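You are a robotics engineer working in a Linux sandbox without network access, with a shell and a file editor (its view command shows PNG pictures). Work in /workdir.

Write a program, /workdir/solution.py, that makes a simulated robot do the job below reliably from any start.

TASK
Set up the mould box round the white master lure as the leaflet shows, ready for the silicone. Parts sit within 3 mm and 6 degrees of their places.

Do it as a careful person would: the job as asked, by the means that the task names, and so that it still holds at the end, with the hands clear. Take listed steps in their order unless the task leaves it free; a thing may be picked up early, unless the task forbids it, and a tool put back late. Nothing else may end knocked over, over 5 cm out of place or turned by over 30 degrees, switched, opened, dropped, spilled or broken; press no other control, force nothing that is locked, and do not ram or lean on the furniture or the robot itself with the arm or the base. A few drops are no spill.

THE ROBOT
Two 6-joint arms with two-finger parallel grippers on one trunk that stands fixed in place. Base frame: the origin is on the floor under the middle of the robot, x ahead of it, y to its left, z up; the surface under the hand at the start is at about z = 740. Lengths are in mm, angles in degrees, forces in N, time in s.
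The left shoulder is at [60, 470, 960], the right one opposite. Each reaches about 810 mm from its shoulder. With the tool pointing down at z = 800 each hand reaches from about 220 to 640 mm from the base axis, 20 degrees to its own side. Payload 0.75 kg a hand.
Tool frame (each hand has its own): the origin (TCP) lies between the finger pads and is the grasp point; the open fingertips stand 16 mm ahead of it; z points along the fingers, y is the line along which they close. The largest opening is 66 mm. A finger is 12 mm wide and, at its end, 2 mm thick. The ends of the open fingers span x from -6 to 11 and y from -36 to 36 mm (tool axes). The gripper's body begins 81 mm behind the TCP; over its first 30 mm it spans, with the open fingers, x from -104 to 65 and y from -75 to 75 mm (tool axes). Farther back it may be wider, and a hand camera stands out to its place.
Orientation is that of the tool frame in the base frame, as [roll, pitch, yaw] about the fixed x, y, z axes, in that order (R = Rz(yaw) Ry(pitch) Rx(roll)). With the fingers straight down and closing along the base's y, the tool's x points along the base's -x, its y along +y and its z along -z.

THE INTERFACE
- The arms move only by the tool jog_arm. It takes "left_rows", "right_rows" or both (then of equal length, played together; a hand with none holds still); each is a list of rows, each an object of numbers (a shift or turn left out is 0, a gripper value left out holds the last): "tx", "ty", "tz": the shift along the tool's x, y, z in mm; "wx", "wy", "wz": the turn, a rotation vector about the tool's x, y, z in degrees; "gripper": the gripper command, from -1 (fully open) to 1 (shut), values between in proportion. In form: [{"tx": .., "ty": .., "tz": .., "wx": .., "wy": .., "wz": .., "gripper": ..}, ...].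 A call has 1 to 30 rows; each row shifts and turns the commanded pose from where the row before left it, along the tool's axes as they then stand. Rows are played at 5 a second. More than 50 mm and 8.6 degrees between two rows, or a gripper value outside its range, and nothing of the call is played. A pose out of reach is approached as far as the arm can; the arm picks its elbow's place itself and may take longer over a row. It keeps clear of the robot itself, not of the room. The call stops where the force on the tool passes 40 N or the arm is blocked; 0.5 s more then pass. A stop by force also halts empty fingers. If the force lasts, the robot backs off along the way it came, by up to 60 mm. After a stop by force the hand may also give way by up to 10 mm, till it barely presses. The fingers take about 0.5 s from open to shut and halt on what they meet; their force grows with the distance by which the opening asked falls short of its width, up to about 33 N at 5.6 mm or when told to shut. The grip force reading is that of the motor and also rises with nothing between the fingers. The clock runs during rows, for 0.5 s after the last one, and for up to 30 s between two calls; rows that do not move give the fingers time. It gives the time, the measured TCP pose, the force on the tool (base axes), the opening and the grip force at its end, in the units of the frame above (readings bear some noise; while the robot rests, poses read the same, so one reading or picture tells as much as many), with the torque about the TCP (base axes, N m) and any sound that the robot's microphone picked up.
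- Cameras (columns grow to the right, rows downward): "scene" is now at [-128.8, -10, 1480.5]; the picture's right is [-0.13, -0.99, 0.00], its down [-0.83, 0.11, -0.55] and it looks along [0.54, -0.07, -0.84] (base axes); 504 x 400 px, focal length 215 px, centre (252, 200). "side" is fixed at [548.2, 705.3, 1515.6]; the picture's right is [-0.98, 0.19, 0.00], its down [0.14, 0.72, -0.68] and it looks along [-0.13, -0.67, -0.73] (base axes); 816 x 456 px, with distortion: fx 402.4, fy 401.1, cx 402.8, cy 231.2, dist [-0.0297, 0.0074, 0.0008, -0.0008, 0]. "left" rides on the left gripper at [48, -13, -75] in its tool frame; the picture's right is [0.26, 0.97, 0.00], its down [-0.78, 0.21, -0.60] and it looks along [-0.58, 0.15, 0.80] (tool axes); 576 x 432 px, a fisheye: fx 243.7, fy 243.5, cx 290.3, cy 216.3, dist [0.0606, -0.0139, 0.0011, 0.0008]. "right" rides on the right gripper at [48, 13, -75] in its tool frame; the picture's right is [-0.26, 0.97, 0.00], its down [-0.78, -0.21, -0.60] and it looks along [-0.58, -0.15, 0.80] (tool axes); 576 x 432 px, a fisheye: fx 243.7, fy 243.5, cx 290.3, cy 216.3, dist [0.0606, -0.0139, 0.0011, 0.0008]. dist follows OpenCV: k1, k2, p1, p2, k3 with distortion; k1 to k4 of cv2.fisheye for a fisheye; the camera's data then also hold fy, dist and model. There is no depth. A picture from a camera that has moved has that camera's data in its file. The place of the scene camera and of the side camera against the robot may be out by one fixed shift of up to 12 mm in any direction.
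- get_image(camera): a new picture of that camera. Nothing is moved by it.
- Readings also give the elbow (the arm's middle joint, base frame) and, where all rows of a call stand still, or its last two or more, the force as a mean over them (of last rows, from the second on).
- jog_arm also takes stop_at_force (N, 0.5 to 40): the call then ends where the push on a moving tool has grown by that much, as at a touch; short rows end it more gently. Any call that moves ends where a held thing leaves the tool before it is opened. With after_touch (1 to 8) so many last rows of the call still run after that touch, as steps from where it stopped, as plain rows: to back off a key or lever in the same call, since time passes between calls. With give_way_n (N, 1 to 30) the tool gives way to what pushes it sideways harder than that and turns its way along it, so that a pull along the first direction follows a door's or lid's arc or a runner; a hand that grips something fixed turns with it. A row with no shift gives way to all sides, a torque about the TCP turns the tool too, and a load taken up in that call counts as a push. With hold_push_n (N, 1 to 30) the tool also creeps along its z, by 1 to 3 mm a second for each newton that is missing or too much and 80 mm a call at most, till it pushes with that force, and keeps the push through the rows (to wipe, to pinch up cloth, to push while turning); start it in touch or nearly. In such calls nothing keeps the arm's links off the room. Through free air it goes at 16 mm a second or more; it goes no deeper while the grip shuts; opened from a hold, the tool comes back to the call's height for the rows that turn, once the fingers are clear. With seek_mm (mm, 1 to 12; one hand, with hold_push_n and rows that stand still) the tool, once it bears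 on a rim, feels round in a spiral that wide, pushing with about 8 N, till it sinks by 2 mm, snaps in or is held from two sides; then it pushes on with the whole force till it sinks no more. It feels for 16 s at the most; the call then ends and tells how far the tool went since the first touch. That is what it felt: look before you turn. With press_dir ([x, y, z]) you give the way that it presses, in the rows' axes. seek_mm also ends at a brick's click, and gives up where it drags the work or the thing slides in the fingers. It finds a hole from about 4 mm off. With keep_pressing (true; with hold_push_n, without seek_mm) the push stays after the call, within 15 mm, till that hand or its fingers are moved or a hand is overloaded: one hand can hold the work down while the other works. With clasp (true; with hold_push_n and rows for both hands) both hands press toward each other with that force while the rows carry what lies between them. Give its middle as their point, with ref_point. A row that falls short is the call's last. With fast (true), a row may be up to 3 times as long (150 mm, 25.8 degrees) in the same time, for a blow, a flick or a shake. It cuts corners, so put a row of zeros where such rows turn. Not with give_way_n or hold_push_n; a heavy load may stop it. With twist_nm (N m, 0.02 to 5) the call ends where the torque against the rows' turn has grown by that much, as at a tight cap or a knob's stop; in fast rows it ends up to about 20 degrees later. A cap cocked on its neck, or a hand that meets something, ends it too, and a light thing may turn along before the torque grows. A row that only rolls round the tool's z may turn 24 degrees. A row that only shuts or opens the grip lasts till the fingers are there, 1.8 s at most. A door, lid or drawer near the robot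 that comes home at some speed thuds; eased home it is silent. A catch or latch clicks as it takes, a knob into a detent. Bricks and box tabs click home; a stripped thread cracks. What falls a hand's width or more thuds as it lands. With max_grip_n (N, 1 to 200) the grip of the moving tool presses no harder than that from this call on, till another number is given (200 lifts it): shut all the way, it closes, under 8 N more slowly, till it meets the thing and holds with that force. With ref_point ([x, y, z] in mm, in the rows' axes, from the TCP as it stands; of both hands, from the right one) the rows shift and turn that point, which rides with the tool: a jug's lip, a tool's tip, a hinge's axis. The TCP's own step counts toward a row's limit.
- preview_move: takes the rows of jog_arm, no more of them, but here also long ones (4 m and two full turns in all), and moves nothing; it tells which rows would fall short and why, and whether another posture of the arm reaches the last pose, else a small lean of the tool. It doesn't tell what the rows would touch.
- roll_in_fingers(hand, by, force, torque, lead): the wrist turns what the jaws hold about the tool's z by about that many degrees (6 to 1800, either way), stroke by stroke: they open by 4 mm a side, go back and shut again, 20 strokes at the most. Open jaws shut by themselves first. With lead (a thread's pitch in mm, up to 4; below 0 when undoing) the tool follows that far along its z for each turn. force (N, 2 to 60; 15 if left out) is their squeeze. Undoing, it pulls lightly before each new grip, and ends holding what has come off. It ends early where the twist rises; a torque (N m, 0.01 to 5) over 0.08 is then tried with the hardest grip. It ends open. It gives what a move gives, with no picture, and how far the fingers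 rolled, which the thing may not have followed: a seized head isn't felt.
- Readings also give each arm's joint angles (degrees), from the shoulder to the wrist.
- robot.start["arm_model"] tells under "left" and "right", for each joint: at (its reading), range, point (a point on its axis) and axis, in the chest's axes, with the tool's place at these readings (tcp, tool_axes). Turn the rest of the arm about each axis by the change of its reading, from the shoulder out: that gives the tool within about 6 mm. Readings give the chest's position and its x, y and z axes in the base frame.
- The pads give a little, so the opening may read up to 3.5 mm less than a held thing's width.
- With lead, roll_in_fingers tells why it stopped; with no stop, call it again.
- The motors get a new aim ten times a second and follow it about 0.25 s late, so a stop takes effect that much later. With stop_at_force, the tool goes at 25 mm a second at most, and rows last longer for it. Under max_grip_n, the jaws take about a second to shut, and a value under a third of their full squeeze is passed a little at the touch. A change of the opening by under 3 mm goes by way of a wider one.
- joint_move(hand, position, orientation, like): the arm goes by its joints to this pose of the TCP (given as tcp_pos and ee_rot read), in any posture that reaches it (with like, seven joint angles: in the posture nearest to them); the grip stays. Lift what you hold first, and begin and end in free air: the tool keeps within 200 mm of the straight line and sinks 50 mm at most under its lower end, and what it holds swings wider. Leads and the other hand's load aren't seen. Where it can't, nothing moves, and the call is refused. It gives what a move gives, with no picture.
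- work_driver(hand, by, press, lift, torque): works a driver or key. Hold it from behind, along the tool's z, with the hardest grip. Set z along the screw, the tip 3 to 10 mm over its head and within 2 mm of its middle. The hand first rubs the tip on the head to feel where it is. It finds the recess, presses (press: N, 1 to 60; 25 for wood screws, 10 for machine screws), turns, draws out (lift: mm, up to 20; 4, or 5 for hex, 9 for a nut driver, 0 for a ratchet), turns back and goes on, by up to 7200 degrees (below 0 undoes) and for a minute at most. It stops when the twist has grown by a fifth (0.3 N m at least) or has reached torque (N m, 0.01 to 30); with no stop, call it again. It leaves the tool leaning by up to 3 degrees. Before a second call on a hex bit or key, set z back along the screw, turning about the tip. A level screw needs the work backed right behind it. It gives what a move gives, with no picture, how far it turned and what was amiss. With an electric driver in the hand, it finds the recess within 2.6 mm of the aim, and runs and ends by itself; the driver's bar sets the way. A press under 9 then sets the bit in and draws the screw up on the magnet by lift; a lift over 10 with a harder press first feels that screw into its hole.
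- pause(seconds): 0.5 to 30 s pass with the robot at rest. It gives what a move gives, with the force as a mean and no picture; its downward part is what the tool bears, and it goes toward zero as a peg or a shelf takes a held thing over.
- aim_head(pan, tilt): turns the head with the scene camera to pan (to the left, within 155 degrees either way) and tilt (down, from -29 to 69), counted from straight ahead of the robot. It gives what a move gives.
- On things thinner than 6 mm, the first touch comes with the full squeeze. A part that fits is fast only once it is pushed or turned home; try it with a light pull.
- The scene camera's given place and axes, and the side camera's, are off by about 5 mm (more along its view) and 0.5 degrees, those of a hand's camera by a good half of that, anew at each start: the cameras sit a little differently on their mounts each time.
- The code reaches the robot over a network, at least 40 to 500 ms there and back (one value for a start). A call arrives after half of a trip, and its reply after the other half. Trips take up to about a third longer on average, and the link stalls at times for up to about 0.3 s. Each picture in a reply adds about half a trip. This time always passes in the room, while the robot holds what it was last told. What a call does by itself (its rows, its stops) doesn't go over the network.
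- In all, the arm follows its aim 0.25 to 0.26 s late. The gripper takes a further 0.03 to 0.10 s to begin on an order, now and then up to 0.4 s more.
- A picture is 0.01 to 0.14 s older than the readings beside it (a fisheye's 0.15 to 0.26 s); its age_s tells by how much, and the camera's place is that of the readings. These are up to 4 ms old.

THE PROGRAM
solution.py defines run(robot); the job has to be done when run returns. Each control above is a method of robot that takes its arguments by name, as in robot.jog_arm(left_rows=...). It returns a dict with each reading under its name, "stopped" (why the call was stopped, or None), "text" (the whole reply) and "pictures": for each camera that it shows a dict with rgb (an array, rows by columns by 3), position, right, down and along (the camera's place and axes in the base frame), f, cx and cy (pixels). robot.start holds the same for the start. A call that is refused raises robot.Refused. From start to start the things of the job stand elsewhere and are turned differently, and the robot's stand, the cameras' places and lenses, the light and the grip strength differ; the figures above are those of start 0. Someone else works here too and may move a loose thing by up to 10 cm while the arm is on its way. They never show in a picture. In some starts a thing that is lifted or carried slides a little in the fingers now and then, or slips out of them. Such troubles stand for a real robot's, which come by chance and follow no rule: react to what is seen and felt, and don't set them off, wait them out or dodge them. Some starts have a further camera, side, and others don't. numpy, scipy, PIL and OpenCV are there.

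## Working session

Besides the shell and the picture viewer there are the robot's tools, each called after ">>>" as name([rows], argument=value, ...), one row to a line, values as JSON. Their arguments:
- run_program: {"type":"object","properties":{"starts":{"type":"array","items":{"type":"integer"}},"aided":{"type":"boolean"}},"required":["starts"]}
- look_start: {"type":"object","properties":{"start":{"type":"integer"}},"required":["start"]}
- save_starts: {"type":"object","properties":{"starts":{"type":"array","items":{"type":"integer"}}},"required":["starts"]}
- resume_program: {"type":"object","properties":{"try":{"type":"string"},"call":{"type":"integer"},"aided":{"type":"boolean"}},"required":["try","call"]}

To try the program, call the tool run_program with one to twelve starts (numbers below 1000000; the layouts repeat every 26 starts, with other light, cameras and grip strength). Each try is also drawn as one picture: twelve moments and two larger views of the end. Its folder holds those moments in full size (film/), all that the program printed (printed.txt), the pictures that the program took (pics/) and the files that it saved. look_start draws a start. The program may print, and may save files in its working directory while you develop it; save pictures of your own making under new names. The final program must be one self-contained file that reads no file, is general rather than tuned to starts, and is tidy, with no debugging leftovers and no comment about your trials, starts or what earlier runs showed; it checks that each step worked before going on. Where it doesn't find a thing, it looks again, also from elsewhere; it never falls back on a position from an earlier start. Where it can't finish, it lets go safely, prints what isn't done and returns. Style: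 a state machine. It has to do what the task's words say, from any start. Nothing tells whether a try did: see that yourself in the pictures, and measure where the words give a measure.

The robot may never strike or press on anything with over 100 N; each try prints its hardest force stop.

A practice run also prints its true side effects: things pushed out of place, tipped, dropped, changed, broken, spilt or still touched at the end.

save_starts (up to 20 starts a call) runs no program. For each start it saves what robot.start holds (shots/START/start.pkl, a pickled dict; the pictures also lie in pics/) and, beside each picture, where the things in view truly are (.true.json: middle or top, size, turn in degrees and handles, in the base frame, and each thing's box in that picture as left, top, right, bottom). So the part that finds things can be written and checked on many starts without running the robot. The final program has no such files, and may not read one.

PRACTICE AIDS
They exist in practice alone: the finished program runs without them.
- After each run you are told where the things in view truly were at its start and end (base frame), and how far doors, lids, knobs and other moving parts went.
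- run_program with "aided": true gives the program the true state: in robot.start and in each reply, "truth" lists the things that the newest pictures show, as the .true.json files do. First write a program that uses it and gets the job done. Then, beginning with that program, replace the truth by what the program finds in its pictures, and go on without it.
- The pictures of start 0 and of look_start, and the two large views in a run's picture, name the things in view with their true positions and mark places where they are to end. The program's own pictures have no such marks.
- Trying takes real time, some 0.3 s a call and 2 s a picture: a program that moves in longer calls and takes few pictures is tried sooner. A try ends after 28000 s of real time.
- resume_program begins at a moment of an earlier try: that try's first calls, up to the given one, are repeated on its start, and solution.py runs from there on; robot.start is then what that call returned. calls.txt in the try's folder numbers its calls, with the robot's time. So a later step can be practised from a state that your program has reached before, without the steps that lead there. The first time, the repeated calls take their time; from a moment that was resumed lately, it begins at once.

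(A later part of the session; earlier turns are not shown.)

>>> run_program(starts=[0,1,2,5,8], aided=true)

```text
start 0: the program ran to its end; ended at 622 s after 416 calls; force stops 0; side effects: mould bed is still touched; picture: runs/012_start0/film.png
truly, at the start (base frame, mm): mould plate middle [434.0, -88.0, 751.0], turned 149.0 degrees; parting bed middle [428.0, 194.0, 757.0], turned -38.0 degrees; master lure middle [657.0, 262.0, 749.0], turned -94.0 degrees; sprue wedge middle [520.0, 436.0, 750.0], turned -47.0 degrees; brass key peg middle [624.0, 387.0, 750.0], turned 13.0 degrees; brass key peg middle [286.0, 145.0, 750.0], turned -148.0 degrees; brass key peg middle [427.0, 386.0, 759.0], turned -154.0 degrees; brass key peg middle [612.0, -20.0, 750.0], turned 73.0 degrees; grooved corner post middle [275.0, -436.0, 771.0], turned -167.0 degrees; grooved corner post middle [651.0, -303.0, 750.0], turned -153.0 degrees; grooved corner post middle [329.0, -302.0, 780.0], turned -87.0 degrees; grooved corner post middle [659.0, -342.0, 771.0], turned 110.0 degrees; long mould wall middle [579.0, -389.0, 777.0], turned -83.0 degrees; long mould wall middle [515.0, -397.0, 777.0], turned -83.0 degrees; short mould wall middle [443.0, -351.0, 777.0], turned -83.0 degrees; short mould wall middle [457.0, -460.0, 777.0], turned -83.0 degrees
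truly, at the end (base frame, mm): mould plate middle [433.0, -86.0, 751.0], turned 149.0 degrees; parting bed middle [431.0, -84.0, 771.0], turned -31.0 degrees; master lure middle [657.0, 262.0, 749.0], turned -94.0 degrees; sprue wedge middle [520.0, 436.0, 750.0], turned -47.0 degrees; brass key peg middle [624.0, 387.0, 750.0], turned 13.0 degrees; brass key peg middle [286.0, 145.0, 750.0], turned -148.0 degrees; brass key peg middle [427.0, 386.0, 759.0], turned -154.0 degrees; brass key peg middle [612.0, -20.0, 750.0], turned 73.0 degrees; grooved corner post middle [275.0, -436.0, 771.0], turned -167.0 degrees; grooved corner post middle [651.0, -303.0, 750.0], turned -153.0 degrees; grooved corner post middle [329.0, -302.0, 780.0], turned -87.0 degrees; grooved corner post middle [659.0, -342.0, 771.0], turned 110.0 degrees; long mould wall middle [579.0, -389.0, 777.0], turned -83.0 degrees; long mould wall middle [515.0, -397.0, 777.0], turned -83.0 degrees; short mould wall middle [443.0, -351.0, 777.0], turned -83.0 degrees; short mould wall middle [457.0, -460.0, 777.0], turned -83.0 degrees
SEAT: the bed would not go into its place
SEAT: the bed would not go into its place
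SEAT: the bed would not go into its place
SEAT: the bed would not go into its place
placed 0 clock 621.8 real 1148 cpu 64 pics 111

start 1: the program ran to its end; ended at 557 s after 336 calls; force stops 0; side effects: mould bed is still touched; picture: runs/012_start1/film.png
truly, at the start (base frame, mm): mould plate middle [462.0, -120.0, 751.0], turned 92.0 degrees; parting bed middle [401.0, 276.0, 757.0], turned -100.0 degrees; master lure middle [718.0, 251.0, 749.0], turned 121.0 degrees; sprue wedge middle [449.0, 51.0, 750.0], turned -168.0 degrees; brass key peg middle [628.0, 366.0, 750.0], turned 6.0 degrees; brass key peg middle [530.0, 133.0, 759.0], turned 0.0 degrees; brass key peg middle [368.0, 354.0, 759.0], turned -96.0 degrees; brass key peg middle [457.0, 298.0, 759.0], turned -75.0 degrees; grooved corner post middle [459.0, -323.0, 780.0], turned -26.0 degrees; grooved corner post middle [386.0, -252.0, 753.0], turned 180.0 degrees; grooved corner post middle [633.0, -216.0, 771.0], turned -31.0 degrees; grooved corner post middle [498.0, -565.0, 750.0], turned 178.0 degrees; long mould wall middle [618.0, -413.0, 777.0], turned -90.0 degrees; long mould wall middle [553.0, -413.0, 777.0], turned -90.0 degrees; short mould wall middle [488.0, -358.0, 777.0], turned -90.0 degrees; short mould wall middle [488.0, -468.0, 777.0], turned -90.0 degrees
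truly, at the end (base frame, mm): mould plate middle [462.0, -120.0, 751.0], turned 92.0 degrees; parting bed middle [262.0, 464.0, 931.0], turned -178.0 degrees; master lure middle [718.0, 251.0, 749.0], turned 121.0 degrees; sprue wedge middle [449.0, 51.0, 750.0], turned -168.0 degrees; brass key peg middle [628.0, 366.0, 750.0], turned 6.0 degrees; brass key peg middle [530.0, 133.0, 759.0], turned 1.0 degrees; brass key peg middle [368.0, 354.0, 759.0], turned -90.0 degrees; brass key peg middle [448.0, 310.0, 754.0], turned -140.0 degrees; grooved corner post middle [459.0, -323.0, 780.0], turned -26.0 degrees; grooved corner post middle [386.0, -252.0, 753.0], turned 180.0 degrees; grooved corner post middle [633.0, -216.0, 771.0], turned -31.0 degrees; grooved corner post middle [498.0, -565.0, 750.0], turned 178.0 degrees; long mould wall middle [618.0, -413.0, 777.0], turned -90.0 degrees; long mould wall middle [553.0, -413.0, 777.0], turned -90.0 degrees; short mould wall middle [488.0, -358.0, 777.0], turned -90.0 degrees; short mould wall middle [488.0, -468.0, 777.0], turned -90.0 degrees
SEAT: the bed would not go into its place
SEAT: the bed would not go into its place
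SEAT: the bed would not go into its place
CARRY: there is nowhere to put the bed
CARRY: there is nowhere to put the bed
CARRY: there is nowhere to put the bed
CARRY: there is nowhere to put the bed
CARRY: there is nowhere to put the bed
CARRY: there is nowhere to put the bed
CARRY: there is nowhere to put the bed
CARRY: there is nowhere to put the bed
CARRY: there is nowhere to put the bed
CARRY: there is nowhere to put the bed
CARRY: there is nowhere to put the bed
CARRY: there is nowhere to put the bed
CARRY: there is nowhere to put the bed
CARRY: there is nowhere to put the bed
CARRY: there is nowhere to put the bed
CARRY: there is nowhere to put the bed
CARRY: there is nowhere to put the bed
CARRY: there is nowhere to put the bed
Not done: a bed is not in its place.
Not done: a post is not in its place.
Not done: a post is not in its place.
Not done: a post is not in its place.
Not done: a post is not in its place.
Not done: a long wall is not in its place.
Not done: a long wall is not in its place.
Not done: a short wall is not in its place.
Not done: a short wall is not in its place.
placed 0 clock 556.2 real 1016 cpu 74 pics 84

start 2: the program ran to its end; ended at 405 s after 219 calls; force stops 0; side effects: mould post2 is still touched; picture: runs/012_start2/film.png
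truly, at the start (base frame, mm): mould plate middle [412.0, -71.0, 751.0], turned 124.0 degrees; parting bed middle [368.0, 267.0, 757.0], turned -90.0 degrees; master lure middle [687.0, 402.0, 749.0], turned -29.0 degrees; sprue wedge middle [289.0, 254.0, 750.0], turned -118.0 degrees; brass key peg middle [518.0, 100.0, 750.0], turned -151.0 degrees; brass key peg middle [611.0, 255.0, 750.0], turned -169.0 degrees; brass key peg middle [490.0, 175.0, 759.0], turned -31.0 degrees; brass key peg middle [607.0, 160.0, 750.0], turned -13.0 degrees; grooved corner post middle [578.0, -191.0, 771.0], turned 84.0 degrees; grooved corner post middle [610.0, -154.0, 771.0], turned -176.0 degrees; grooved corner post middle [659.0, -424.0, 750.0], turned 81.0 degrees; grooved corner post middle [467.0, -534.0, 750.0], turned 0.0 degrees; long mould wall middle [589.0, -364.0, 777.0], turned -92.0 degrees; long mould wall middle [524.0, -362.0, 777.0], turned -92.0 degrees; short mould wall middle [461.0, -305.0, 777.0], turned -92.0 degrees; short mould wall middle [458.0, -415.0, 777.0], turned -92.0 degrees
truly, at the end (base frame, mm): mould plate middle [412.0, -71.0, 751.0], turned 124.0 degrees; parting bed middle [412.0, -72.0, 768.0], turned 124.0 degrees; master lure middle [687.0, 402.0, 749.0], turned -29.0 degrees; sprue wedge middle [289.0, 254.0, 750.0], turned -118.0 degrees; brass key peg middle [518.0, 100.0, 750.0], turned -151.0 degrees; brass key peg middle [611.0, 255.0, 750.0], turned -169.0 degrees; brass key peg middle [490.0, 175.0, 759.0], turned -31.0 degrees; brass key peg middle [607.0, 160.0, 750.0], turned -13.0 degrees; grooved corner post middle [578.0, -191.0, 771.0], turned 84.0 degrees; grooved corner post middle [610.0, -154.0,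 771.0], turned -176.0 degrees; grooved corner post middle [287.0, -470.0, 943.0], turned -85.0 degrees; grooved corner post middle [467.0, -534.0, 750.0], turned 0.0 degrees; long mould wall middle [589.0, -364.0, 777.0], turned -92.0 degrees; long mould wall middle [524.0, -362.0, 777.0], turned -92.0 degrees; short mould wall middle [461.0, -305.0, 777.0], turned -92.0 degrees; short mould wall middle [458.0, -415.0, 777.0], turned -92.0 degrees
SET_DOWN: the hand was stopped
SET_DOWN: the hand was stopped
SET_DOWN: the hand was stopped
SET_DOWN: the hand was stopped
SET_DOWN: the hand was stopped
SET_DOWN: the hand was stopped
SET_DOWN: the hand was stopped
SET_DOWN: the hand was stopped
SET_DOWN: the hand was stopped
SET_DOWN: the hand was stopped
SET_DOWN: the hand was stopped
SET_DOWN: the hand was stopped
SET_DOWN: the hand was stopped
SET_DOWN: the hand was stopped
SET_DOWN: the hand was stopped
SET_DOWN: the hand was stopped
SET_DOWN: the hand was stopped
SET_DOWN: the hand was stopped
SET_DOWN: the hand was stopped
SET_DOWN: the hand was stopped
SET_DOWN: the hand was stopped
Not done: a post is not in its place.
Not done: a post is not in its place.
Not done: a post is not in its place.
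Not done: a post is not in its place.
Not done: a long wall is not in its place.
Not done: a long wall is not in its place.
Not done: a short wall is not in its place.
Not done: a short wall is not in its place.
placed 1 clock 404.6 real 664 cpu 44 pics 53

start 5: the program ran to its end; ended at 621 s after 415 calls; force stops 0; side effects: mould wall3 is still touched; picture: runs/012_start5/film.png
truly, at the start (base frame, mm): mould plate middle [346.0, -80.0, 751.0], turned -95.0 degrees; parting bed middle [366.0, 312.0, 757.0], turned 82.0 degrees; master lure middle [513.0, 129.0, 753.0], turned 113.0 degrees; sprue wedge middle [459.0, -92.0, 750.0], turned 119.0 degrees; brass key peg middle [574.0, 309.0, 759.0], turned 148.0 degrees; brass key peg middle [574.0, 358.0, 759.0], turned -169.0 degrees; brass key peg middle [610.0, 95.0, 750.0], turned 105.0 degrees; brass key peg middle [610.0, 143.0, 750.0], turned 157.0 degrees; grooved corner post middle [428.0, -520.0, 771.0], turned -174.0 degrees; grooved corner post middle [515.0, -124.0, 771.0], turned 73.0 degrees; grooved corner post middle [625.0, -196.0, 771.0], turned -68.0 degrees; grooved corner post middle [496.0, -449.0, 780.0], turned -53.0 degrees; long mould wall middle [597.0, -361.0, 777.0], turned -90.0 degrees; long mould wall middle [532.0, -360.0, 777.0], turned -90.0 degrees; short mould wall middle [467.0, -305.0, 777.0], turned -90.0 degrees; short mould wall middle [467.0, -415.0, 777.0], turned -90.0 degrees
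truly, at the end (base frame, mm): mould plate middle [346.0, -80.0, 751.0], turned -95.0 degrees; parting bed middle [346.0, -80.0, 768.0], turned -95.0 degrees; master lure middle [513.0, 129.0, 753.0], turned 113.0 degrees; sprue wedge middle [459.0, -92.0, 750.0], turned 119.0 degrees; brass key peg middle [574.0, 309.0, 759.0], turned 148.0 degrees; brass key peg middle [574.0, 358.0, 759.0], turned -169.0 degrees; brass key peg middle [610.0, 95.0, 750.0], turned 105.0 degrees; brass key peg middle [610.0, 143.0, 750.0], turned 157.0 degrees; grooved corner post middle [369.0, -185.0, 782.0], turned 173.0 degrees; grooved corner post middle [324.0, 26.0, 782.0], turned 85.0 degrees; grooved corner post middle [388.0, 20.0, 782.0], turned -5.0 degrees; grooved corner post middle [305.0, -180.0, 782.0], turned -4.0 degrees; long mould wall middle [379.0, -82.0, 788.0], turned -95.0 degrees; long mould wall middle [314.0, -76.0, 788.0], turned -96.0 degrees; short mould wall middle [356.0, 23.0, 788.0], turned 174.0 degrees; short mould wall middle [467.0, -415.0, 777.0], turned -91.0 degrees
SEAT: the bed would not go into its place
CHECK: the bed does not sit right
placed 8 clock 620.9 real 1107 cpu 58 pics 112

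start 8: the program ran to its end; ended at 576 s after 320 calls; force stops 0; side effects: none; picture: runs/012_start8/film.png
truly, at the start (base frame, mm): mould plate middle [472.0, -35.0, 751.0], turned -93.0 degrees; parting bed middle [331.0, -25.0, 748.0], turned 75.0 degrees; master lure middle [430.0, 307.0, 758.0], turned -88.0 degrees; sprue wedge middle [374.0, 174.0, 759.0], turned -77.0 degrees; brass key peg middle [380.0, 120.0, 750.0], turned -20.0 degrees; brass key peg middle [355.0, 383.0, 759.0], turned 45.0 degrees; brass key peg middle [487.0, 225.0, 759.0], turned -155.0 degrees; brass key peg middle [457.0, 128.0, 750.0], turned 101.0 degrees; grooved corner post middle [599.0, -56.0, 771.0], turned 148.0 degrees; grooved corner post middle [575.0, -226.0, 771.0], turned 154.0 degrees; grooved corner post middle [408.0, -464.0, 780.0], turned 95.0 degrees; grooved corner post middle [481.0, -522.0, 750.0], turned 4.0 degrees; long mould wall middle [568.0, -363.0, 777.0], turned -90.0 degrees; long mould wall middle [503.0, -363.0, 777.0], turned -90.0 degrees; short mould wall middle [438.0, -308.0, 777.0], turned -90.0 degrees; short mould wall middle [438.0, -418.0, 777.0], turned -90.0 degrees
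truly, at the end (base frame, mm): mould plate middle [472.0, -35.0, 751.0], turned -93.0 degrees; parting bed middle [472.0, -34.0, 768.0], turned 86.0 degrees; master lure middle [430.0, 307.0, 758.0], turned -88.0 degrees; sprue wedge middle [374.0, 174.0, 759.0], turned -77.0 degrees; brass key peg middle [380.0, 120.0, 750.0], turned -20.0 degrees; brass key peg middle [355.0, 383.0, 759.0], turned 45.0 degrees; brass key peg middle [487.0, 225.0, 759.0], turned -155.0 degrees; brass key peg middle [457.0, 128.0, 750.0], turned 101.0 degrees; grooved corner post middle [446.0, 71.0, 782.0], turned 177.0 degrees; grooved corner post middle [498.0, -140.0, 782.0], turned 87.0 degrees; grooved corner post middle [511.0, 67.0, 782.0], turned -93.0 degrees; grooved corner post middle [434.0, -136.0, 782.0], turned -3.0 degrees; long mould wall middle [505.0, -36.0, 788.0], turned -94.0 degrees; long mould wall middle [439.0, -34.0, 788.0], turned 86.0 degrees; short mould wall middle [467.0, -138.0, 788.0], turned 177.0 degrees; short mould wall middle [480.0, 68.0, 788.0], turned -4.0 degrees
placed 9 clock 576.0 real 964 cpu 54 pics 89
```

```bash
cd /workdir; sed -n '8,60p' runs/012_start0/log.txt | cut -c1-200; echo; sed -n '8,34p' runs/012_start1/log.txt | cut -c1-200
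```

```text
  67.6 c40 CHOOSE bed [428.1 194.8 756.7] -> [0.0 0.0] l tilt-25 o66[ 0  0 -1] l tilt-25 o66[ 0  0 -1]
  99.3 c43 APPROACH GRASP p18 0.95/371 [428.1 194.4 756.4] [428.0, 194.0, 757.0]
 108.1 c51 GRASP p20 hold [-0.4  0.1 -1.5  0.2  0.1  0.1] 0.94/301 o57.6 F 33.0
 115.1 c53   obs p21 [-2.1  3.6 38.7  0.8  0.5 -0.2] 1.00/100 hold [-0.3  0.0 -1.8  0.2  0.2  0.1] 0.93/301 o57.6 TRUE [-4.0  5.0 38.0] t1
 117.1 c55   obs p22 [ 1.4  0.2  9.0  0.4  0.6 -0.2] 1.00/130 hold [ 0.2  0.0 -2.0  0.0 -0.3  0.1] 0.91/301 o57.6 TRUE [-1.0  1.0  9.0] t1
 122.9 c58     hover [-0.5  0.2  6.1  0.1 -0.1  0.2]
 124.1 c59     sink  [ 1.1 -1.6  3.7 -0.4 -0.1  0.3] F [-5.4, 8.8, 3.8]
 124.1 c60   obs p23 [ 0.9 -2.0  3.8 -0.4  0.1  0.3] 1.00/140 hold [ 0.1  0.1 -2.0 -0.1 -0.5 -0.0] 0.94/303 o57.6 TRUE [-1.0 -1.0  3.0] t0
 130.0 c63     hover [-0.5  1.1  6.4 -0.1 -0.0  0.1]
 131.2 c64     sink  [ 1.0 -0.7  1.9 -0.1 -0.2  0.1] F [-3.6, 7.0, 4.4]
 131.2 c65   obs p24 [ 1.1 -0.7  1.9  0.4  0.9 -0.0] 1.00/140 hold [ 0.2  0.0 -2.0 -0.2 -1.7 -0.0] 0.91/304 o57.6 TRUE [-1.0  0.0  2.0] t1
 133.4 c66     hover [-0.5  0.2  3.5 -0.2 -0.1  0.1]
 134.6 c67     sink  [-0.1 -2.3  3.5 -0.4  0.0  0.2] F [-9.7, 17.0, 3.9]
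 134.6 c68   obs p25 [-0.0 -2.3  3.5 -0.3  0.6  0.2] 1.00/141 hold [ 0.2  0.1 -1.9 -0.3 -2.2 -0.1] 0.93/306 o57.6 TRUE [-2.0 -1.0  3.0] t0
 136.8 c69     hover [-0.2  0.3  6.7  0.1  0.1 -0.0]
 137.8 c70     sink  [-0.3 -0.5  3.7 -0.1  0.0 -0.2] F [-3.8, 4.9, 5.0]
 137.8 c71   obs p26 [-0.4 -0.4  3.9 -0.1  0.4 -0.2] 0.99/132 hold [ 0.2  0.0 -2.0 -0.4 -2.6 -0.1] 0.93/307 o57.6 TRUE [-3.0  1.0  3.0] t0
 140.1 c72     hover [-0.7  0.2  6.3  0.1  0.1 -0.1]
 141.1 c73     sink  [-0.2 -0.4  3.9 -0.1 -0.0 -0.0] F [-6.8, 12.8, 5.1]
 141.1 c74   obs p27 [ 0.2 -0.5  3.8 -0.0  0.3 -0.0] 1.00/134 hold [ 0.2  0.1 -2.0 -0.5 -2.9 -0.2] 0.92/306 o57.6 TRUE [-2.0  1.0  3.0] t0
 146.8 c77     hover [-0.5 -1.3  7.7 -0.5 -0.2 -0.0]
 147.8 c78     sink  [ 0.3 -2.3  3.7 -0.4 -0.1 -0.1] F [-8.6, 13.5, 5.8]
 147.8 c79   obs p28 [-0.2 -2.1  3.8 -0.4  0.4 -0.0] 1.00/141 hold [ 0.1  0.1 -2.0 -0.6 -3.3 -0.3] 0.91/306 o57.6 TRUE [-2.0 -1.0  3.0] t0
 153.6 c82     hover [-0.0  0.4  7.0 -0.2 -0.1 -0.2]
 154.6 c83     sink  [ 1.2 -1.3  3.7 -0.4 -0.3 -0.2] F [-8.6, 16.7, 3.7]
 154.6 c84   obs p29 [ 1.1 -1.4  3.7 -0.1  0.3 -0.3] 1.00/142 hold [ 0.1  0.1 -2.0 -0.7 -4.0 -0.3] 0.94/309 o57.6 TRUE [-1.0  0.0  3.0] t0
 160.4 c87     hover [-2.0 -1.0  4.7  0.2  0.2  0.2]
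 161.6 c88     sink  [-0.6 -2.7  3.6 -0.5 -0.3  0.2] F [-0.6, -2.9, 6.3]
 161.6 c89   obs p30 [-0.6 -2.8  3.7 -0.2  0.4  0.2] 1.00/135 hold [ 0.1  0.0 -2.1 -0.7 -4.7 -0.3] 0.88/310 o57.6 TRUE [-3.0 -2.0  3.0] t0
 166.9 c92     hover [2.4 1.2 6.6 0.1 0.1 0.1]
 168.1 c93     sink  [ 2.4 -1.0  2.4 -0.3 -0.3 -0.0] F [-5.8, 12.7, 8.3]
 168.1 c94   obs p31 [ 2.7 -1.2  2.2 -0.5 -0.4  0.0] 0.98/143 hold [ 0.2  0.1 -2.0 -0.8 -4.5 -0.5] 0.92/310 o57.6 TRUE [ 0.0 -1.0  2.0] t1
 173.8 c97     hover [-2.6  0.2  7.2  0.2  0.0  0.0]
 174.8 c98     sink  [-1.0 -2.0  3.8 -0.5 -0.3 -0.2] F [-3.9, 7.3, 5.6]
 174.8 c99   obs p32 [-0.0 -3.4  3.7 -0.3  0.4 -0.0] 0.99/128 hold [ 0.2  0.1 -1.9 -0.9 -5.2 -0.5] 0.85/312 o57.6 TRUE [-3.0 -3.0  3.0] t0
 180.5 c102     hover [-1.3  0.4  4.7  0.3  0.1 -0.0]
 181.5 c103     sink  [ 1.5 -4.3  5.1 -1.1 -0.5 -0.1] F [-0.2, 0.9, 4.7]
 181.5 c104   obs p33 [ 1.3 -4.3  5.2 -0.9 -0.4 -0.0] 1.00/130 hold [ 0.2  0.0 -2.0 -0.9 -5.4 -0.6] 0.87/310 o57.6 TRUE [-1.0 -4.0  5.0] t1
 187.2 c107     hover [-0.0  1.3  4.5  0.3 -0.0 -0.0]
 188.4 c108     sink  [ 1.3 -0.6  4.0 -0.3 -0.4 -0.1] F [-2.5, 2.7, 4.9]
 188.4 c109   obs p34 [ 1.1 -0.4  3.7  0.0  0.2 -0.2] 1.00/145 hold [ 0.1  0.1 -2.0 -0.9 -6.1 -0.5] 0.92/316 o57.6 TRUE [-1.0  0.0  3.0] t0
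 194.2 c112     hover [-1.2  1.0  5.5  0.1  0.0  0.0]
 195.2 c113     sink  [-0.5 -2.3  3.6 -0.3 -0.2 -0.0] F [-7.6, 13.9, 4.9]
 195.2 c114   obs p35 [-0.5 -2.5  4.0 -0.2  0.2  0.1] 0.99/147 hold [ 0.2  0.0 -2.0 -0.9 -6.5 -0.6] 0.91/318 o57.6 TRUE [-3.0 -2.0  3.0] t0
 199.1 c116     hover [ 1.2 -1.1  4.7 -0.1  0.0  0.1]
 200.3 c117     sink  [ 1.4 -1.8  3.9 -0.3 -0.2 -0.0] F [-0.4, 0.2, 6.1]
 200.3 c118   obs p36 [ 1.4 -2.1  3.7 -0.0  0.2 -0.0] 0.97/143 hold [ 0.1  0.1 -2.0 -0.9 -7.0 -0.6] 0.90/320 o57.6 TRUE [-1.0 -1.0  3.0] t0
 200.3 c118 SEAT SETBACK the bed would not go into its place p36
 203.2 c120 RECOVER CARRY p36
 221.7 c128 SET_DOWN CHECK p37
 221.7 c129 CHECK p38 0.98/371 [ 0.1 -0.1 -0.5 -0.1 -0.1 -0.0] TRUE [ 3.0 -2.1  0.2] t0
 221.7 c129 CHOOSE bed [438.8 246.0 756.5] -> [0.0 0.0] l tilt-25 o66[ 0  0 -1] l tilt-25 o66[ 0  0 -1]
 223.8 c131 APPROACH GRASP p39 0.98/371 [438.4 246.1 756.7] [439.0, 245.0, 757.0]

  84.5 c42 CHOOSE bed [403.4 271.2 757.7] -> [0.0 0.0] l tilt-40 o66[-35   0  -1] l tilt-40 o66[-35   0  -1]
 115.7 c44 APPROACH GRASP p19 0.97/371 [404.9 272.6 757.5] [401.0, 276.0, 757.0]
 126.0 c52 GRASP p21 hold [-0.4  0.1  1.5 -0.4 -0.1  0.8] 0.97/266 o57.6 F 25.7
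 131.6 c54   obs p22 [-5.9 -0.1 39.1  0.6  0.5 -0.3] 0.98/81 hold [-0.2  0.0  1.3 -0.6 -0.3  0.7] 0.95/266 o57.6 TRUE [-4.0  0.0 39.0] t1
 134.0 c56   obs p23 [-1.7  1.3  6.3  0.5  0.9 -0.1] 0.95/129 hold [-0.2  0.1  1.3 -0.8 -0.3  0.6] 0.99/267 o57.6 TRUE [0.0 2.0 7.0] t1
 136.6 c57     hover [-0.4 -0.2  5.7 -0.2 -0.2 -0.1]
 137.7 c58     sink  [ 0.3 -1.5  2.3 -0.4 -0.4 -0.4] F [-14.1, 14.8, 6.0]
 137.7 c59   obs p24 [ 0.3 -1.5  2.2 -0.0 -0.3 -0.4] 0.96/144 hold [-0.3  0.1  1.3 -0.9 -0.6  0.4] 0.99/267 o57.6 TRUE [ 2.0 -1.0  3.0] t1
 144.2 c62     hover [-0.0  0.7  4.5  0.0  0.2 -0.2]
 145.3 c63     sink  [ 1.8 -1.3  2.9 -0.6 -0.4  0.1] F [-1.1, 1.5, 3.0]
 145.3 c64   obs p25 [ 2.0 -1.4  2.6 -0.2 -0.2  0.1] 0.97/148 hold [-0.3  0.1  1.3 -1.0 -0.9  0.3] 0.99/267 o57.6 TRUE [ 3.0 -1.0  3.0] t1
 151.7 c67     hover [ 1.6 -0.2  6.9 -0.1 -0.3  0.1]
 152.8 c68     sink  [ 2.1 -1.0  2.3 -0.3 -0.4  0.0] F [-10.7, 11.6, 4.5]
 152.8 c69   obs p26 [ 2.2 -1.0  1.9  0.0 -0.3  0.0] 0.94/148 hold [-0.3  0.1  1.3 -1.1 -1.3  0.2] 0.98/268 o57.6 TRUE [4.0 0.0 3.0] t1
 155.4 c70     hover [-0.5  0.2  5.4 -0.1 -0.1 -0.1]
 156.5 c71     sink  [ 0.7 -1.4  2.0 -0.3 -0.3 -0.2] F [-5.7, 6.2, 2.1]
 156.5 c72   obs p27 [ 0.6 -1.4  2.0  0.0 -0.2 -0.2] 0.94/146 hold [-0.3  0.1  1.3 -1.2 -1.6  0.1] 0.99/268 o57.6 TRUE [ 2.0 -1.0  3.0] t1
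 162.9 c75     hover [0.4 0.8 4.4 0.1 0.1 0.0]
 164.0 c76     sink  [ 1.8 -1.2  2.5 -0.5 -0.6  0.1] F [2.8, -1.0, 2.3]
 164.0 c77   obs p28 [ 1.7 -1.4  2.1 -0.2 -0.5  0.2] 0.93/149 hold [-0.4  0.1  1.4 -1.2 -1.9  0.0] 0.99/270 o57.6 TRUE [3.0 0.0 3.0] t1
 166.6 c78     hover [ 0.2 -0.4  5.5  0.1  0.1  0.0]
 167.7 c79     sink  [ 1.0 -1.6  2.0 -0.2 -0.1 -0.1] F [-10.3, 11.7, 4.3]
 167.7 c80   obs p29 [ 1.2 -1.5  2.1  0.1  0.0  0.0] 0.93/150 hold [-0.4  0.1  1.3 -1.3 -2.1 -0.0] 0.99/271 o57.6 TRUE [ 3.0 -1.0  3.0] t1
 172.3 c82     hover [-0.5  0.7  5.1 -0.2  0.0  0.0]
 173.4 c83     sink  [ 1.1 -0.9  2.2 -0.4 -0.6 -0.3] F [-11.1, 11.3, 3.8]
 173.4 c84   obs p30 [ 0.8 -0.8  1.7  0.2 -0.5 -0.3] 0.94/149 hold [-0.5  0.1  1.3 -1.3 -2.7 -0.1] 0.99/272 o57.6 TRUE [3.0 0.0 3.0] t1
 175.9 c85     hover [-0.4 -0.5  5.7 -0.0 -0.1  0.1]
```

```bash
cd /workdir && sed -n '7,200p' runs/012_start8/log.txt | sed -e 's/hold \[/h[/' -e 's/  */ /g' | cut -c1-170
```

```text
 86.7 c41 short wall [ 437 -309 777] t0; short wall [ 437 -419 777] t0; long wall [ 502 -364 777] t0; long wall [ 567 -364 777] t0; bed [330 -25 748] t0; lure [430 308 75
 86.7 c41 CHOOSE bed [330.0 -25.0 747.7] -> [0.0 0.0] r tilt10 o66[ 0 0 -1] r tilt10 o66[ 0 0 -1]
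 118.2 c43 APPROACH GRASP p18 0.96/283 [329.8 -24.8 747.6] [331.0, -25.0, 748.0]
 128.6 c51 GRASP p20 h[-2.0 0.0 -1.6 0.0 -0.4 -0.0] 0.95/280 o57.8 F 22.9
 132.5 c53 obs p21 [ 0.8 -1.5 40.1 -0.5 0.5 -0.2] 0.57/48 h[-2.1 0.1 -1.5 -0.2 -0.3 -0.0] 0.98/280 o57.8 TRUE [ 1.0 -1.0 40.0] t1
 135.1 c55 obs p22 [ 1.3 0.5 9.9 -0.0 -0.1 -0.1] 0.96/86 h[-2.1 0.1 -1.7 -0.1 -0.4 -0.0] 0.94/280 o57.8 TRUE [ 1.0 1.0 10.0] t0
 141.9 c58 hover [-0.1 -1.1 2.0 -0.3 0.1 0.0]
 143.1 c59 sink [ 0.4 -0.6 1.2 -0.1 0.1 -0.0] F [-1.9, -2.9, 5.1]
 143.1 c60 obs p23 [ 0.1 -1.3 1.1 -0.8 0.0 -0.1] 0.96/114 h[-2.1 0.0 -1.6 -0.0 0.3 -0.0] 0.96/279 o57.8 TRUE [0.0 0.0 2.0] t1
 145.9 c61 hover [ 0.3 -0.0 7.2 0.0 0.0 -0.0]
 147.1 c62 sink [0.4 0.5 1.4 0.2 0.0 0.3] F [-1.4, -2.2, 2.8]
 147.1 c63 obs p24 [ 0.5 0.4 1.5 1.0 -0.1 0.3] 1.00/99 h[-2.1 0.1 -1.7 0.1 -0.4 -0.0] 0.94/281 o57.8 TRUE [0.0 2.0 2.0] t1
 149.9 c64 hover [ 0.1 -0.5 6.4 -0.1 -0.0 -0.1]
 151.1 c65 sink [-0.2 -0.7 2.2 -0.2 0.1 -0.0] F [-11.8, -12.4, 6.7]
 151.1 c66 obs p25 [-0.2 -0.5 2.2 0.1 -0.1 -0.1] 0.98/102 h[-2.2 0.1 -1.7 0.1 -0.7 -0.0] 0.95/281 o57.8 TRUE [-1.0 1.0 3.0] t0
 153.8 c67 hover [ 0.4 0.2 5.0 -0.1 -0.2 -0.1]
 155.0 c68 sink [ 0.4 -0.1 -0.3 -0.1 0.1 0.1] F [-0.2, -0.6, 4.4]
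 155.0 c69 obs p26 [ 0.3 -0.1 -0.0 0.1 0.1 0.0] 1.00/101 h[-2.2 0.1 -1.7 0.1 -0.8 0.0] 0.95/280 o57.8 TRUE [0.0 1.0 0.0] t1
 159.3 c72 CHECK p27 0.97/290 [-0.2 0.4 -0.0 -0.0 -0.0 -0.0] TRUE [0.0 1.0 0.0] t0
 159.3 c72 CHOOSE post [ 479.7 -514.6 749.7] -> [-103.0 32.0] r tilt-20 o36[ 0 0 13] r tilt75 o30[ 0 0 13]
 165.2 c74 APPROACH CHOOSE p28 0.86/110 [ 479.5 -523.3 749.6] [481.0, -522.0, 750.0]
 165.2 c74 CHOOSE post [ 479.5 -523.3 749.6] -> [-103.0 32.0] r tilt-20 o36[ 0 0 13] r tilt75 o30[ 0 0 13]
 167.8 c76 APPROACH GRASP p29 0.83/110 [ 479.6 -523.6 749.5] [481.0, -522.0, 750.0]
 178.3 c84 GRASP p31 h[ 0.4 -0.4 -1.2 1.1 -9.2 0.3] 0.80/126 o19.0 F 23.3
 186.8 c87 obs p32 [ 0.2 -1.1 41.0 -0.0 0.6 -0.3] 1.00/53 h[ 0.9 -0.2 -1.0 1.2 -9.0 0.2] 0.75/92 o19.0 TRUE [-0.6 -0.2 41.8] t175
 188.7 c89 obs p33 [-1.1 1.3 30.0 0.0 0.6 0.1] 1.00/68 h[ 0.9 -0.0 -1.0 1.2 -8.9 0.4] 0.69/92 o19.0 TRUE [-1.6 1.8 31.8] t175
 193.3 c91 hover [ 0.4 -0.1 28.0 -0.1 0.2 -0.0]
 196.0 c93 sink [ 0.7 0.3 10.0 0.0 -0.4 -0.0] F [-4.0, -7.2, 6.2]
 196.0 c94 obs p34 [-1.6 0.9 9.6 0.8 7.7 0.1] 0.91/70 h[ 1.7 0.3 -1.1 0.9 -0.9 0.8] 0.84/80 o19.0 TRUE [-0.6 0.8 10.8] t176
 202.7 c97 hover [-0.8 1.0 13.9 0.1 -0.1 0.2]
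 203.9 c98 sink [ 0.4 1.2 9.8 0.3 -0.5 0.1] F [-5.6, -6.9, 8.4]
 203.9 c99 obs p35 [-0.1 1.2 9.6 0.3 -0.4 0.0] 0.93/72 h[ 1.7 0.2 -1.1 0.8 -0.8 0.7] 0.66/76 o19.0 TRUE [ 1.4 1.8 11.8] t178
 206.6 c100 hover [ 0.1 0.2 14.7 0.2 0.0 -0.1]
 207.9 c101 sink [ 0.5 0.9 9.8 0.1 -0.4 0.1] F [-5.3, -6.6, 7.6]
 207.9 c102 obs p36 [ 0.3 1.2 11.0 0.7 9.4 0.4] 0.93/68 h[0.3 0.1 0.9 0.4 8.9 0.6] 0.77/93 o19.0 TRUE [ 1.4 0.8 11.8] t179
 214.4 c105 hover [-0.6 0.6 13.4 -0.1 -0.3 0.2]
 215.6 c106 sink [ 0.2 1.2 10.8 0.4 -0.4 -0.1] F [-7.1, -7.2, 10.2]
 215.6 c107 obs p37 [ 1.2 0.3 10.0 0.6 0.0 -0.0] 0.93/100 h[ 0.6 -0.2 0.6 0.2 9.1 0.9] 0.64/70 o19.0 TRUE [-0.6 0.8 10.8] t175
 222.3 c110 hover [ 0.2 -0.7 28.5 0.2 -0.0 -0.1]
 226.2 c113 sink [ 0.0 0.1 0.4 0.2 -0.2 0.0] F [-3.4, -6.1, 8.3]
 230.0 c116 CHECK p38 0.81/64 [-0.0 -0.0 -0.0 -0.0 -0.0 -0.0] TRUE [ 0.4 0.8 -0.2] t180
 230.0 c116 CHOOSE post [ 406.1 -464.9 779.4] -> [103.0 -32.0] r tilt-45 o36[ 0 0 13] r tilt-45 o30[ 0 0 13]
 237.7 c118 APPROACH GRASP p39 0.60/189 [ 405.4 -464.9 779.0] [408.0, -464.0, 780.0]
 248.4 c126 GRASP p41 h[ 0.2 -0.0 -0.1 -0.1 -0.2 -0.1] 0.69/147 o19.4 F 23.0
 258.4 c129 obs p42 [-0.5 -3.9 36.8 -0.9 0.6 0.2] 1.00/27 h[-1.3 -0.5 2.2 0.0 -0.6 -0.0] 0.78/144 o19.4 TRUE [-0.4 -3.8 39.8] t1
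 260.3 c131 obs p43 [ 0.9 -1.1 30.0 -0.1 0.3 -0.4] 1.00/30 h[-1.3 -0.5 2.4 0.0 -0.5 0.2] 0.78/145 o19.4 TRUE [ 1.6 -0.8 33.8] t0
 267.2 c134 hover [-3.7 -1.4 24.8 -0.3 0.3 0.1]
 271.2 c137 sink [-1.0 -0.0 -1.2 -0.0 0.2 -0.1] F [-11.9, -8.3, 4.0]
 275.1 c140 CHECK p44 0.80/147 [-0.0 -0.0 -0.0 -0.0 -0.0 -0.0] TRUE [-0.4 0.2 -0.2] t0
 275.1 c140 CHOOSE post [598.4 -56.5 770.4] -> [103.0 32.0] r tilt30 o36[ 0 0 13] r tilt30 o30[ 0 0 13]
 282.1 c142 APPROACH GRASP p45 0.59/180 [598.2 -56.6 769.8] [599.0, -56.0, 771.0]
 292.2 c150 GRASP p47 h[ 0.6 -0.0 -0.8 0.0 0.2 -0.1] 0.74/184 o19.2 F 22.8
 296.4 c152 obs p48 [ 0.4 0.5 47.1 0.1 -0.0 0.2] 0.96/75 h[ 0.7 0.0 -0.7 -0.4 0.2 0.1] 0.74/181 o19.2 TRUE [ 0.5 0.2 47.8] t0
 298.6 c154 obs p49 [ 0.0 -0.0 32.1 0.0 0.1 0.3] 0.97/64 h[ 0.6 -0.0 -0.5 -0.6 0.2 0.0] 0.77/180 o19.2 TRUE [ 0.5 -0.8 31.8] t1
 301.3 c155 hover [ 0.3 0.3 29.1 0.1 -0.0 -0.0]
 305.2 c158 sink [-0.6 0.6 -1.0 0.1 -0.0 0.3] F [-0.6, -0.9, 1.8]
 308.8 c161 CHECK p50 0.76/143 [-0.0 -0.0 -0.0 -0.0 -0.0 -0.0] TRUE [-0.5 0.2 -0.2] t0
 308.8 c161 CHOOSE post [ 573.9 -227.1 770.5] -> [-103.0 -32.0] r tilt0 o36[ 0 0 13] r tilt0 o30[ 0 0 13]
 313.3 c163 APPROACH GRASP p51 0.84/155 [ 573.1 -227.1 770.1] [575.0, -226.0, 771.0]
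 323.3 c171 GRASP p53 h[-0.7 -0.2 1.7 -0.3 0.6 -0.6] 0.73/174 o19.4 F 23.1
 328.2 c173 obs p54 [-0.1 0.6 46.1 -0.1 -0.2 0.1] 0.96/102 h[-0.5 -0.2 1.8 -0.5 0.7 -0.6] 0.72/160 o19.4 TRUE [-0.5 0.8 48.8] t1
 330.4 c175 obs p55 [-0.6 0.6 33.4 -0.1 0.2 -0.4] 0.95/92 h[-0.5 -0.2 1.8 -0.5 0.8 -0.5] 0.75/182 o19.4 TRUE [-1.5 0.8 35.8] t1
 337.2 c178 hover [ 0.8 0.5 28.2 0.2 -0.3 -0.4]
 341.1 c181 sink [ 1.3 0.2 -0.7 -0.0 -0.1 0.0] F [3.3, 1.4, 3.7]
 344.7 c184 CHECK p56 0.74/158 [-0.0 -0.0 -0.0 -0.0 -0.0 -0.0] TRUE [ 0.5 -0.2 -0.2] t0
 344.7 c184 CHOOSE long wall [ 566.9 -364.2 777.0] -> [ 0.0 -32.0] r tilt20 o21[ 0 0 10] r tilt20 o15[ 0 0 10]
 350.7 c186 APPROACH GRASP p57 0.91/182 [ 565.8 -366.1 776.5] [568.0, -363.0, 777.0]
 360.8 c194 GRASP p59 h[-0.8 -0.4 0.0 -0.1 -2.9 0.1] 0.98/86 o4.2 F 22.7
 365.7 c196 obs p60 [-3.6 -1.0 58.8 -0.6 0.9 0.5] 1.00/46 h[-0.8 -0.4 0.1 -0.4 -2.7 0.1] 0.99/87 o4.2 TRUE [-2.9 1.0 60.8] t4
 367.9 c198 obs p61 [-0.6 -0.2 62.7 -0.0 -0.3 -0.0] 1.00/45 h[-0.8 -0.3 0.1 -0.5 -2.5 0.2] 1.00/87 o4.2 TRUE [-0.9 1.0 64.8] t3
 374.9 c201 hover [ 1.5 0.5 58.0 0.2 -0.3 -0.1]
 376.1 c202 sink [ 1.1 0.2 50.3 0.2 -0.4 0.1] F [2.5, 2.7, 3.8]
 376.1 c203 obs p62 [ 1.1 0.2 50.3 0.1 -0.3 0.1] 1.00/45 h[-0.8 -0.3 0.1 -0.6 -2.4 0.2] 1.00/87 o4.2 TRUE [ 1.1 2.0 51.8] t3
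 382.9 c206 hover [-0.8 -1.2 55.7 0.2 0.2 -0.2]
 389.6 c211 sink [ 1.9 1.3 2.5 0.2 -0.3 0.2] F [8.0, 6.9, 2.3]
 393.0 c214 CHECK p63 0.99/96 [-0.0 -0.0 -0.0 -0.0 -0.0 -0.0] TRUE [1.1 2.0 0.8] t0
 393.0 c214 CHOOSE long wall [ 501.9 -364.0 777.0] -> [ 0.0 32.0] r tilt5 o21[ 0 0 10] r tilt5 o15[ 0 0 10]
 397.5 c216 APPROACH CHOOSE p64 0.81/64 [ 495.0 -363.9 776.8] [500.0, -363.0, 777.0]
 397.5 c216 CHOOSE long wall [ 495.0 -363.9 776.8] -> [ 0.0 32.0] r tilt5 o21[ 0 0 10] r tilt5 o15[ 0 0 10]
 400.1 c218 APPROACH GRASP p65 0.73/192 [ 495.7 -365.5 776.5] [500.0, -363.0, 777.0]
 410.5 c226 GRASP p67 h[-0.6 -0.3 1.4 -0.2 -5.2 -0.3] 0.93/86 o4.2 F 23.0
 419.2 c229 obs p68 [-2.3 -0.6 63.9 0.1 -0.2 0.2] 1.00/41 h[-0.6 -0.2 1.3 -0.5 -5.0 -0.4] 1.00/85 o4.2 TRUE [-2.1 0.0 64.8] t5
 421.5 c231 obs p69 [-2.1 0.6 56.0 -0.4 0.2 -0.1] 1.00/40 h[-0.6 -0.2 1.3 -0.5 -5.0 -0.3] 0.93/88 o4.2 TRUE [-2.1 1.0 57.8] t4
 428.4 c234 hover [-0.4 -0.4 50.7 -0.4 0.4 -0.0]
 429.8 c235 sink [ 0.4 1.1 51.2 0.1 -0.1 -0.1] F [15.7, 17.2, -0.1]
 429.8 c236 obs p70 [ 0.6 1.3 51.0 -0.0 -0.1 -0.0] 1.00/79 h[-0.6 -0.2 1.4 -0.6 -4.8 -0.4] 1.00/85 o4.2 TRUE [ 0.9 1.0 52.8] t5
 436.5 c239 hover [-0.3 -1.6 52.3 0.0 0.1 -0.0]
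 443.2 c244 sink [-1.0 0.3 -1.4 -0.1 0.3 0.1] F [-10.0, -9.6, 4.5]
 446.9 c247 CHECK p71 0.99/142 [-0.0 -0.0 -0.0 -0.0 -0.0 -0.0] TRUE [-1.1 -1.0 0.8] t0
 446.9 c247 CHOOSE short wall [ 436.7 -418.7 777.0] -> [103.0 0.0] r tilt0 o21[ 0 0 10] r tilt0 o21[ 0 0 10] l tilt5 o21[ 0 0 10] l tilt5 o15[ 0 0 10]
 457.2 c250 APPROACH GRASP p72 0.74/119 [ 431.1 -418.5 776.9] [433.0, -418.0, 777.0]
 467.3 c258 GRASP p74 h[ 0.1 -0.1 -0.4 0.3 -0.2 -0.1] 0.60/93 o4.0 F 22.6
 481.3 c265 SET_DOWN CHECK p75
 481.3 c266 CHECK p76 0.71/110 [0.6 1.6 0.1 0.0 0.1 0.2] TRUE [1.1 2.1 0.2] t0
 481.3 c266 CHOOSE short wall [277.7 -49.5 765.1] -> [103.0 0.0] l tilt5 o21[ 0 0 10] l tilt5 o15[ 0 0 10]
 492.6 c269 APPROACH GRASP p77 0.73/141 [278.3 -49.2 764.9] [279.0, -49.0, 765.0]
 502.7 c277 GRASP p79 h[-0.7 -0.1 -0.1 0.4 -0.1 0.0] 0.73/118 o4.0 F 23.2
 507.8 c279 obs p80 [ 1.0 0.1 64.5 -0.3 -0.0 0.1] 0.98/67 h[ 0.3 -0.0 0.1 0.7 0.0 0.3] 0.75/120 o4.0 TRUE [ 1.6 1.2 64.8] t0
 509.7 c281 obs p81 [-0.1 -0.8 57.6 -0.1 0.0 0.2] 0.98/66 h[ 0.5 -0.1 0.1 0.8 0.1 0.3] 0.73/121 o4.0 TRUE [ 0.6 -0.8 57.8] t1
 516.5 c284 hover [-0.6 0.5 54.9 -0.1 -0.2 0.2]
 523.2 c289 sink [ 0.9 -0.2 0.4 -0.0 -0.0 -0.2] F [-1.6, 0.5, 7.7]
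 527.1 c292 CHECK p82 1.00/39 [-0.0 -0.0 -0.0 -0.0 -0.0 -0.0] TRUE [1.6 0.2 0.8] t0
 527.1 c292 CHOOSE short wall [ 437.1 -308.7 777.0] -> [-103.0 0.0] r tilt0 o21[ 0 0 10] r tilt0 o15[ 0 0 10]
 536.2 c295 APPROACH CHOOSE p83 0.57/128 [ 428.6 -312.7 776.9] [432.0, -308.0, 777.0]
 536.2 c295 CHOOSE short wall [ 428.6 -312.7 776.9] -> [-103.0 0.0] r tilt-0 o21[ 0 0 10] r tilt0 o15[ 0 0 10]
 538.9 c297 APPROACH GRASP p84 0.52/133 [ 428.6 -312.6 776.8] [432.0, -308.0, 777.0]
 549.4 c305 GRASP p86 h[-2.2 0.4 -3.8 0.9 -0.6 0.6] 0.72/118 o4.0 F 23.2
 554.4 c307 obs p87 [-0.8 1.1 63.1 0.7 -0.2 0.6] 0.96/87 h[-1.9 0.5 -3.8 0.4 -0.8 0.2] 0.66/106 o4.0 TRUE [ 0.4 0.8 60.8] t1
 556.5 c309 obs p88 [-0.5 -0.8 55.6 0.7 2.0 0.6] 0.96/77 h[-2.4 0.3 -2.2 -0.1 1.3 -0.1] 0.71/119 o4.0 TRUE [ 1.4 -0.2 54.8] t1
 561.2 c311 hover [ 0.6 0.0 54.2 0.1 0.0 -0.1]
 567.7 c316 sink [ 0.2 -0.2 2.0 -0.1 0.1 0.1] F [-4.0, -3.1, 8.7]
 571.3 c319 CHECK p89 0.90/41 [-0.0 -0.0 -0.0 -0.0 -0.0 -0.0] TRUE [ 1.4 -0.2 0.8] t0
 576.0 c320 FINISH DONE p89
```

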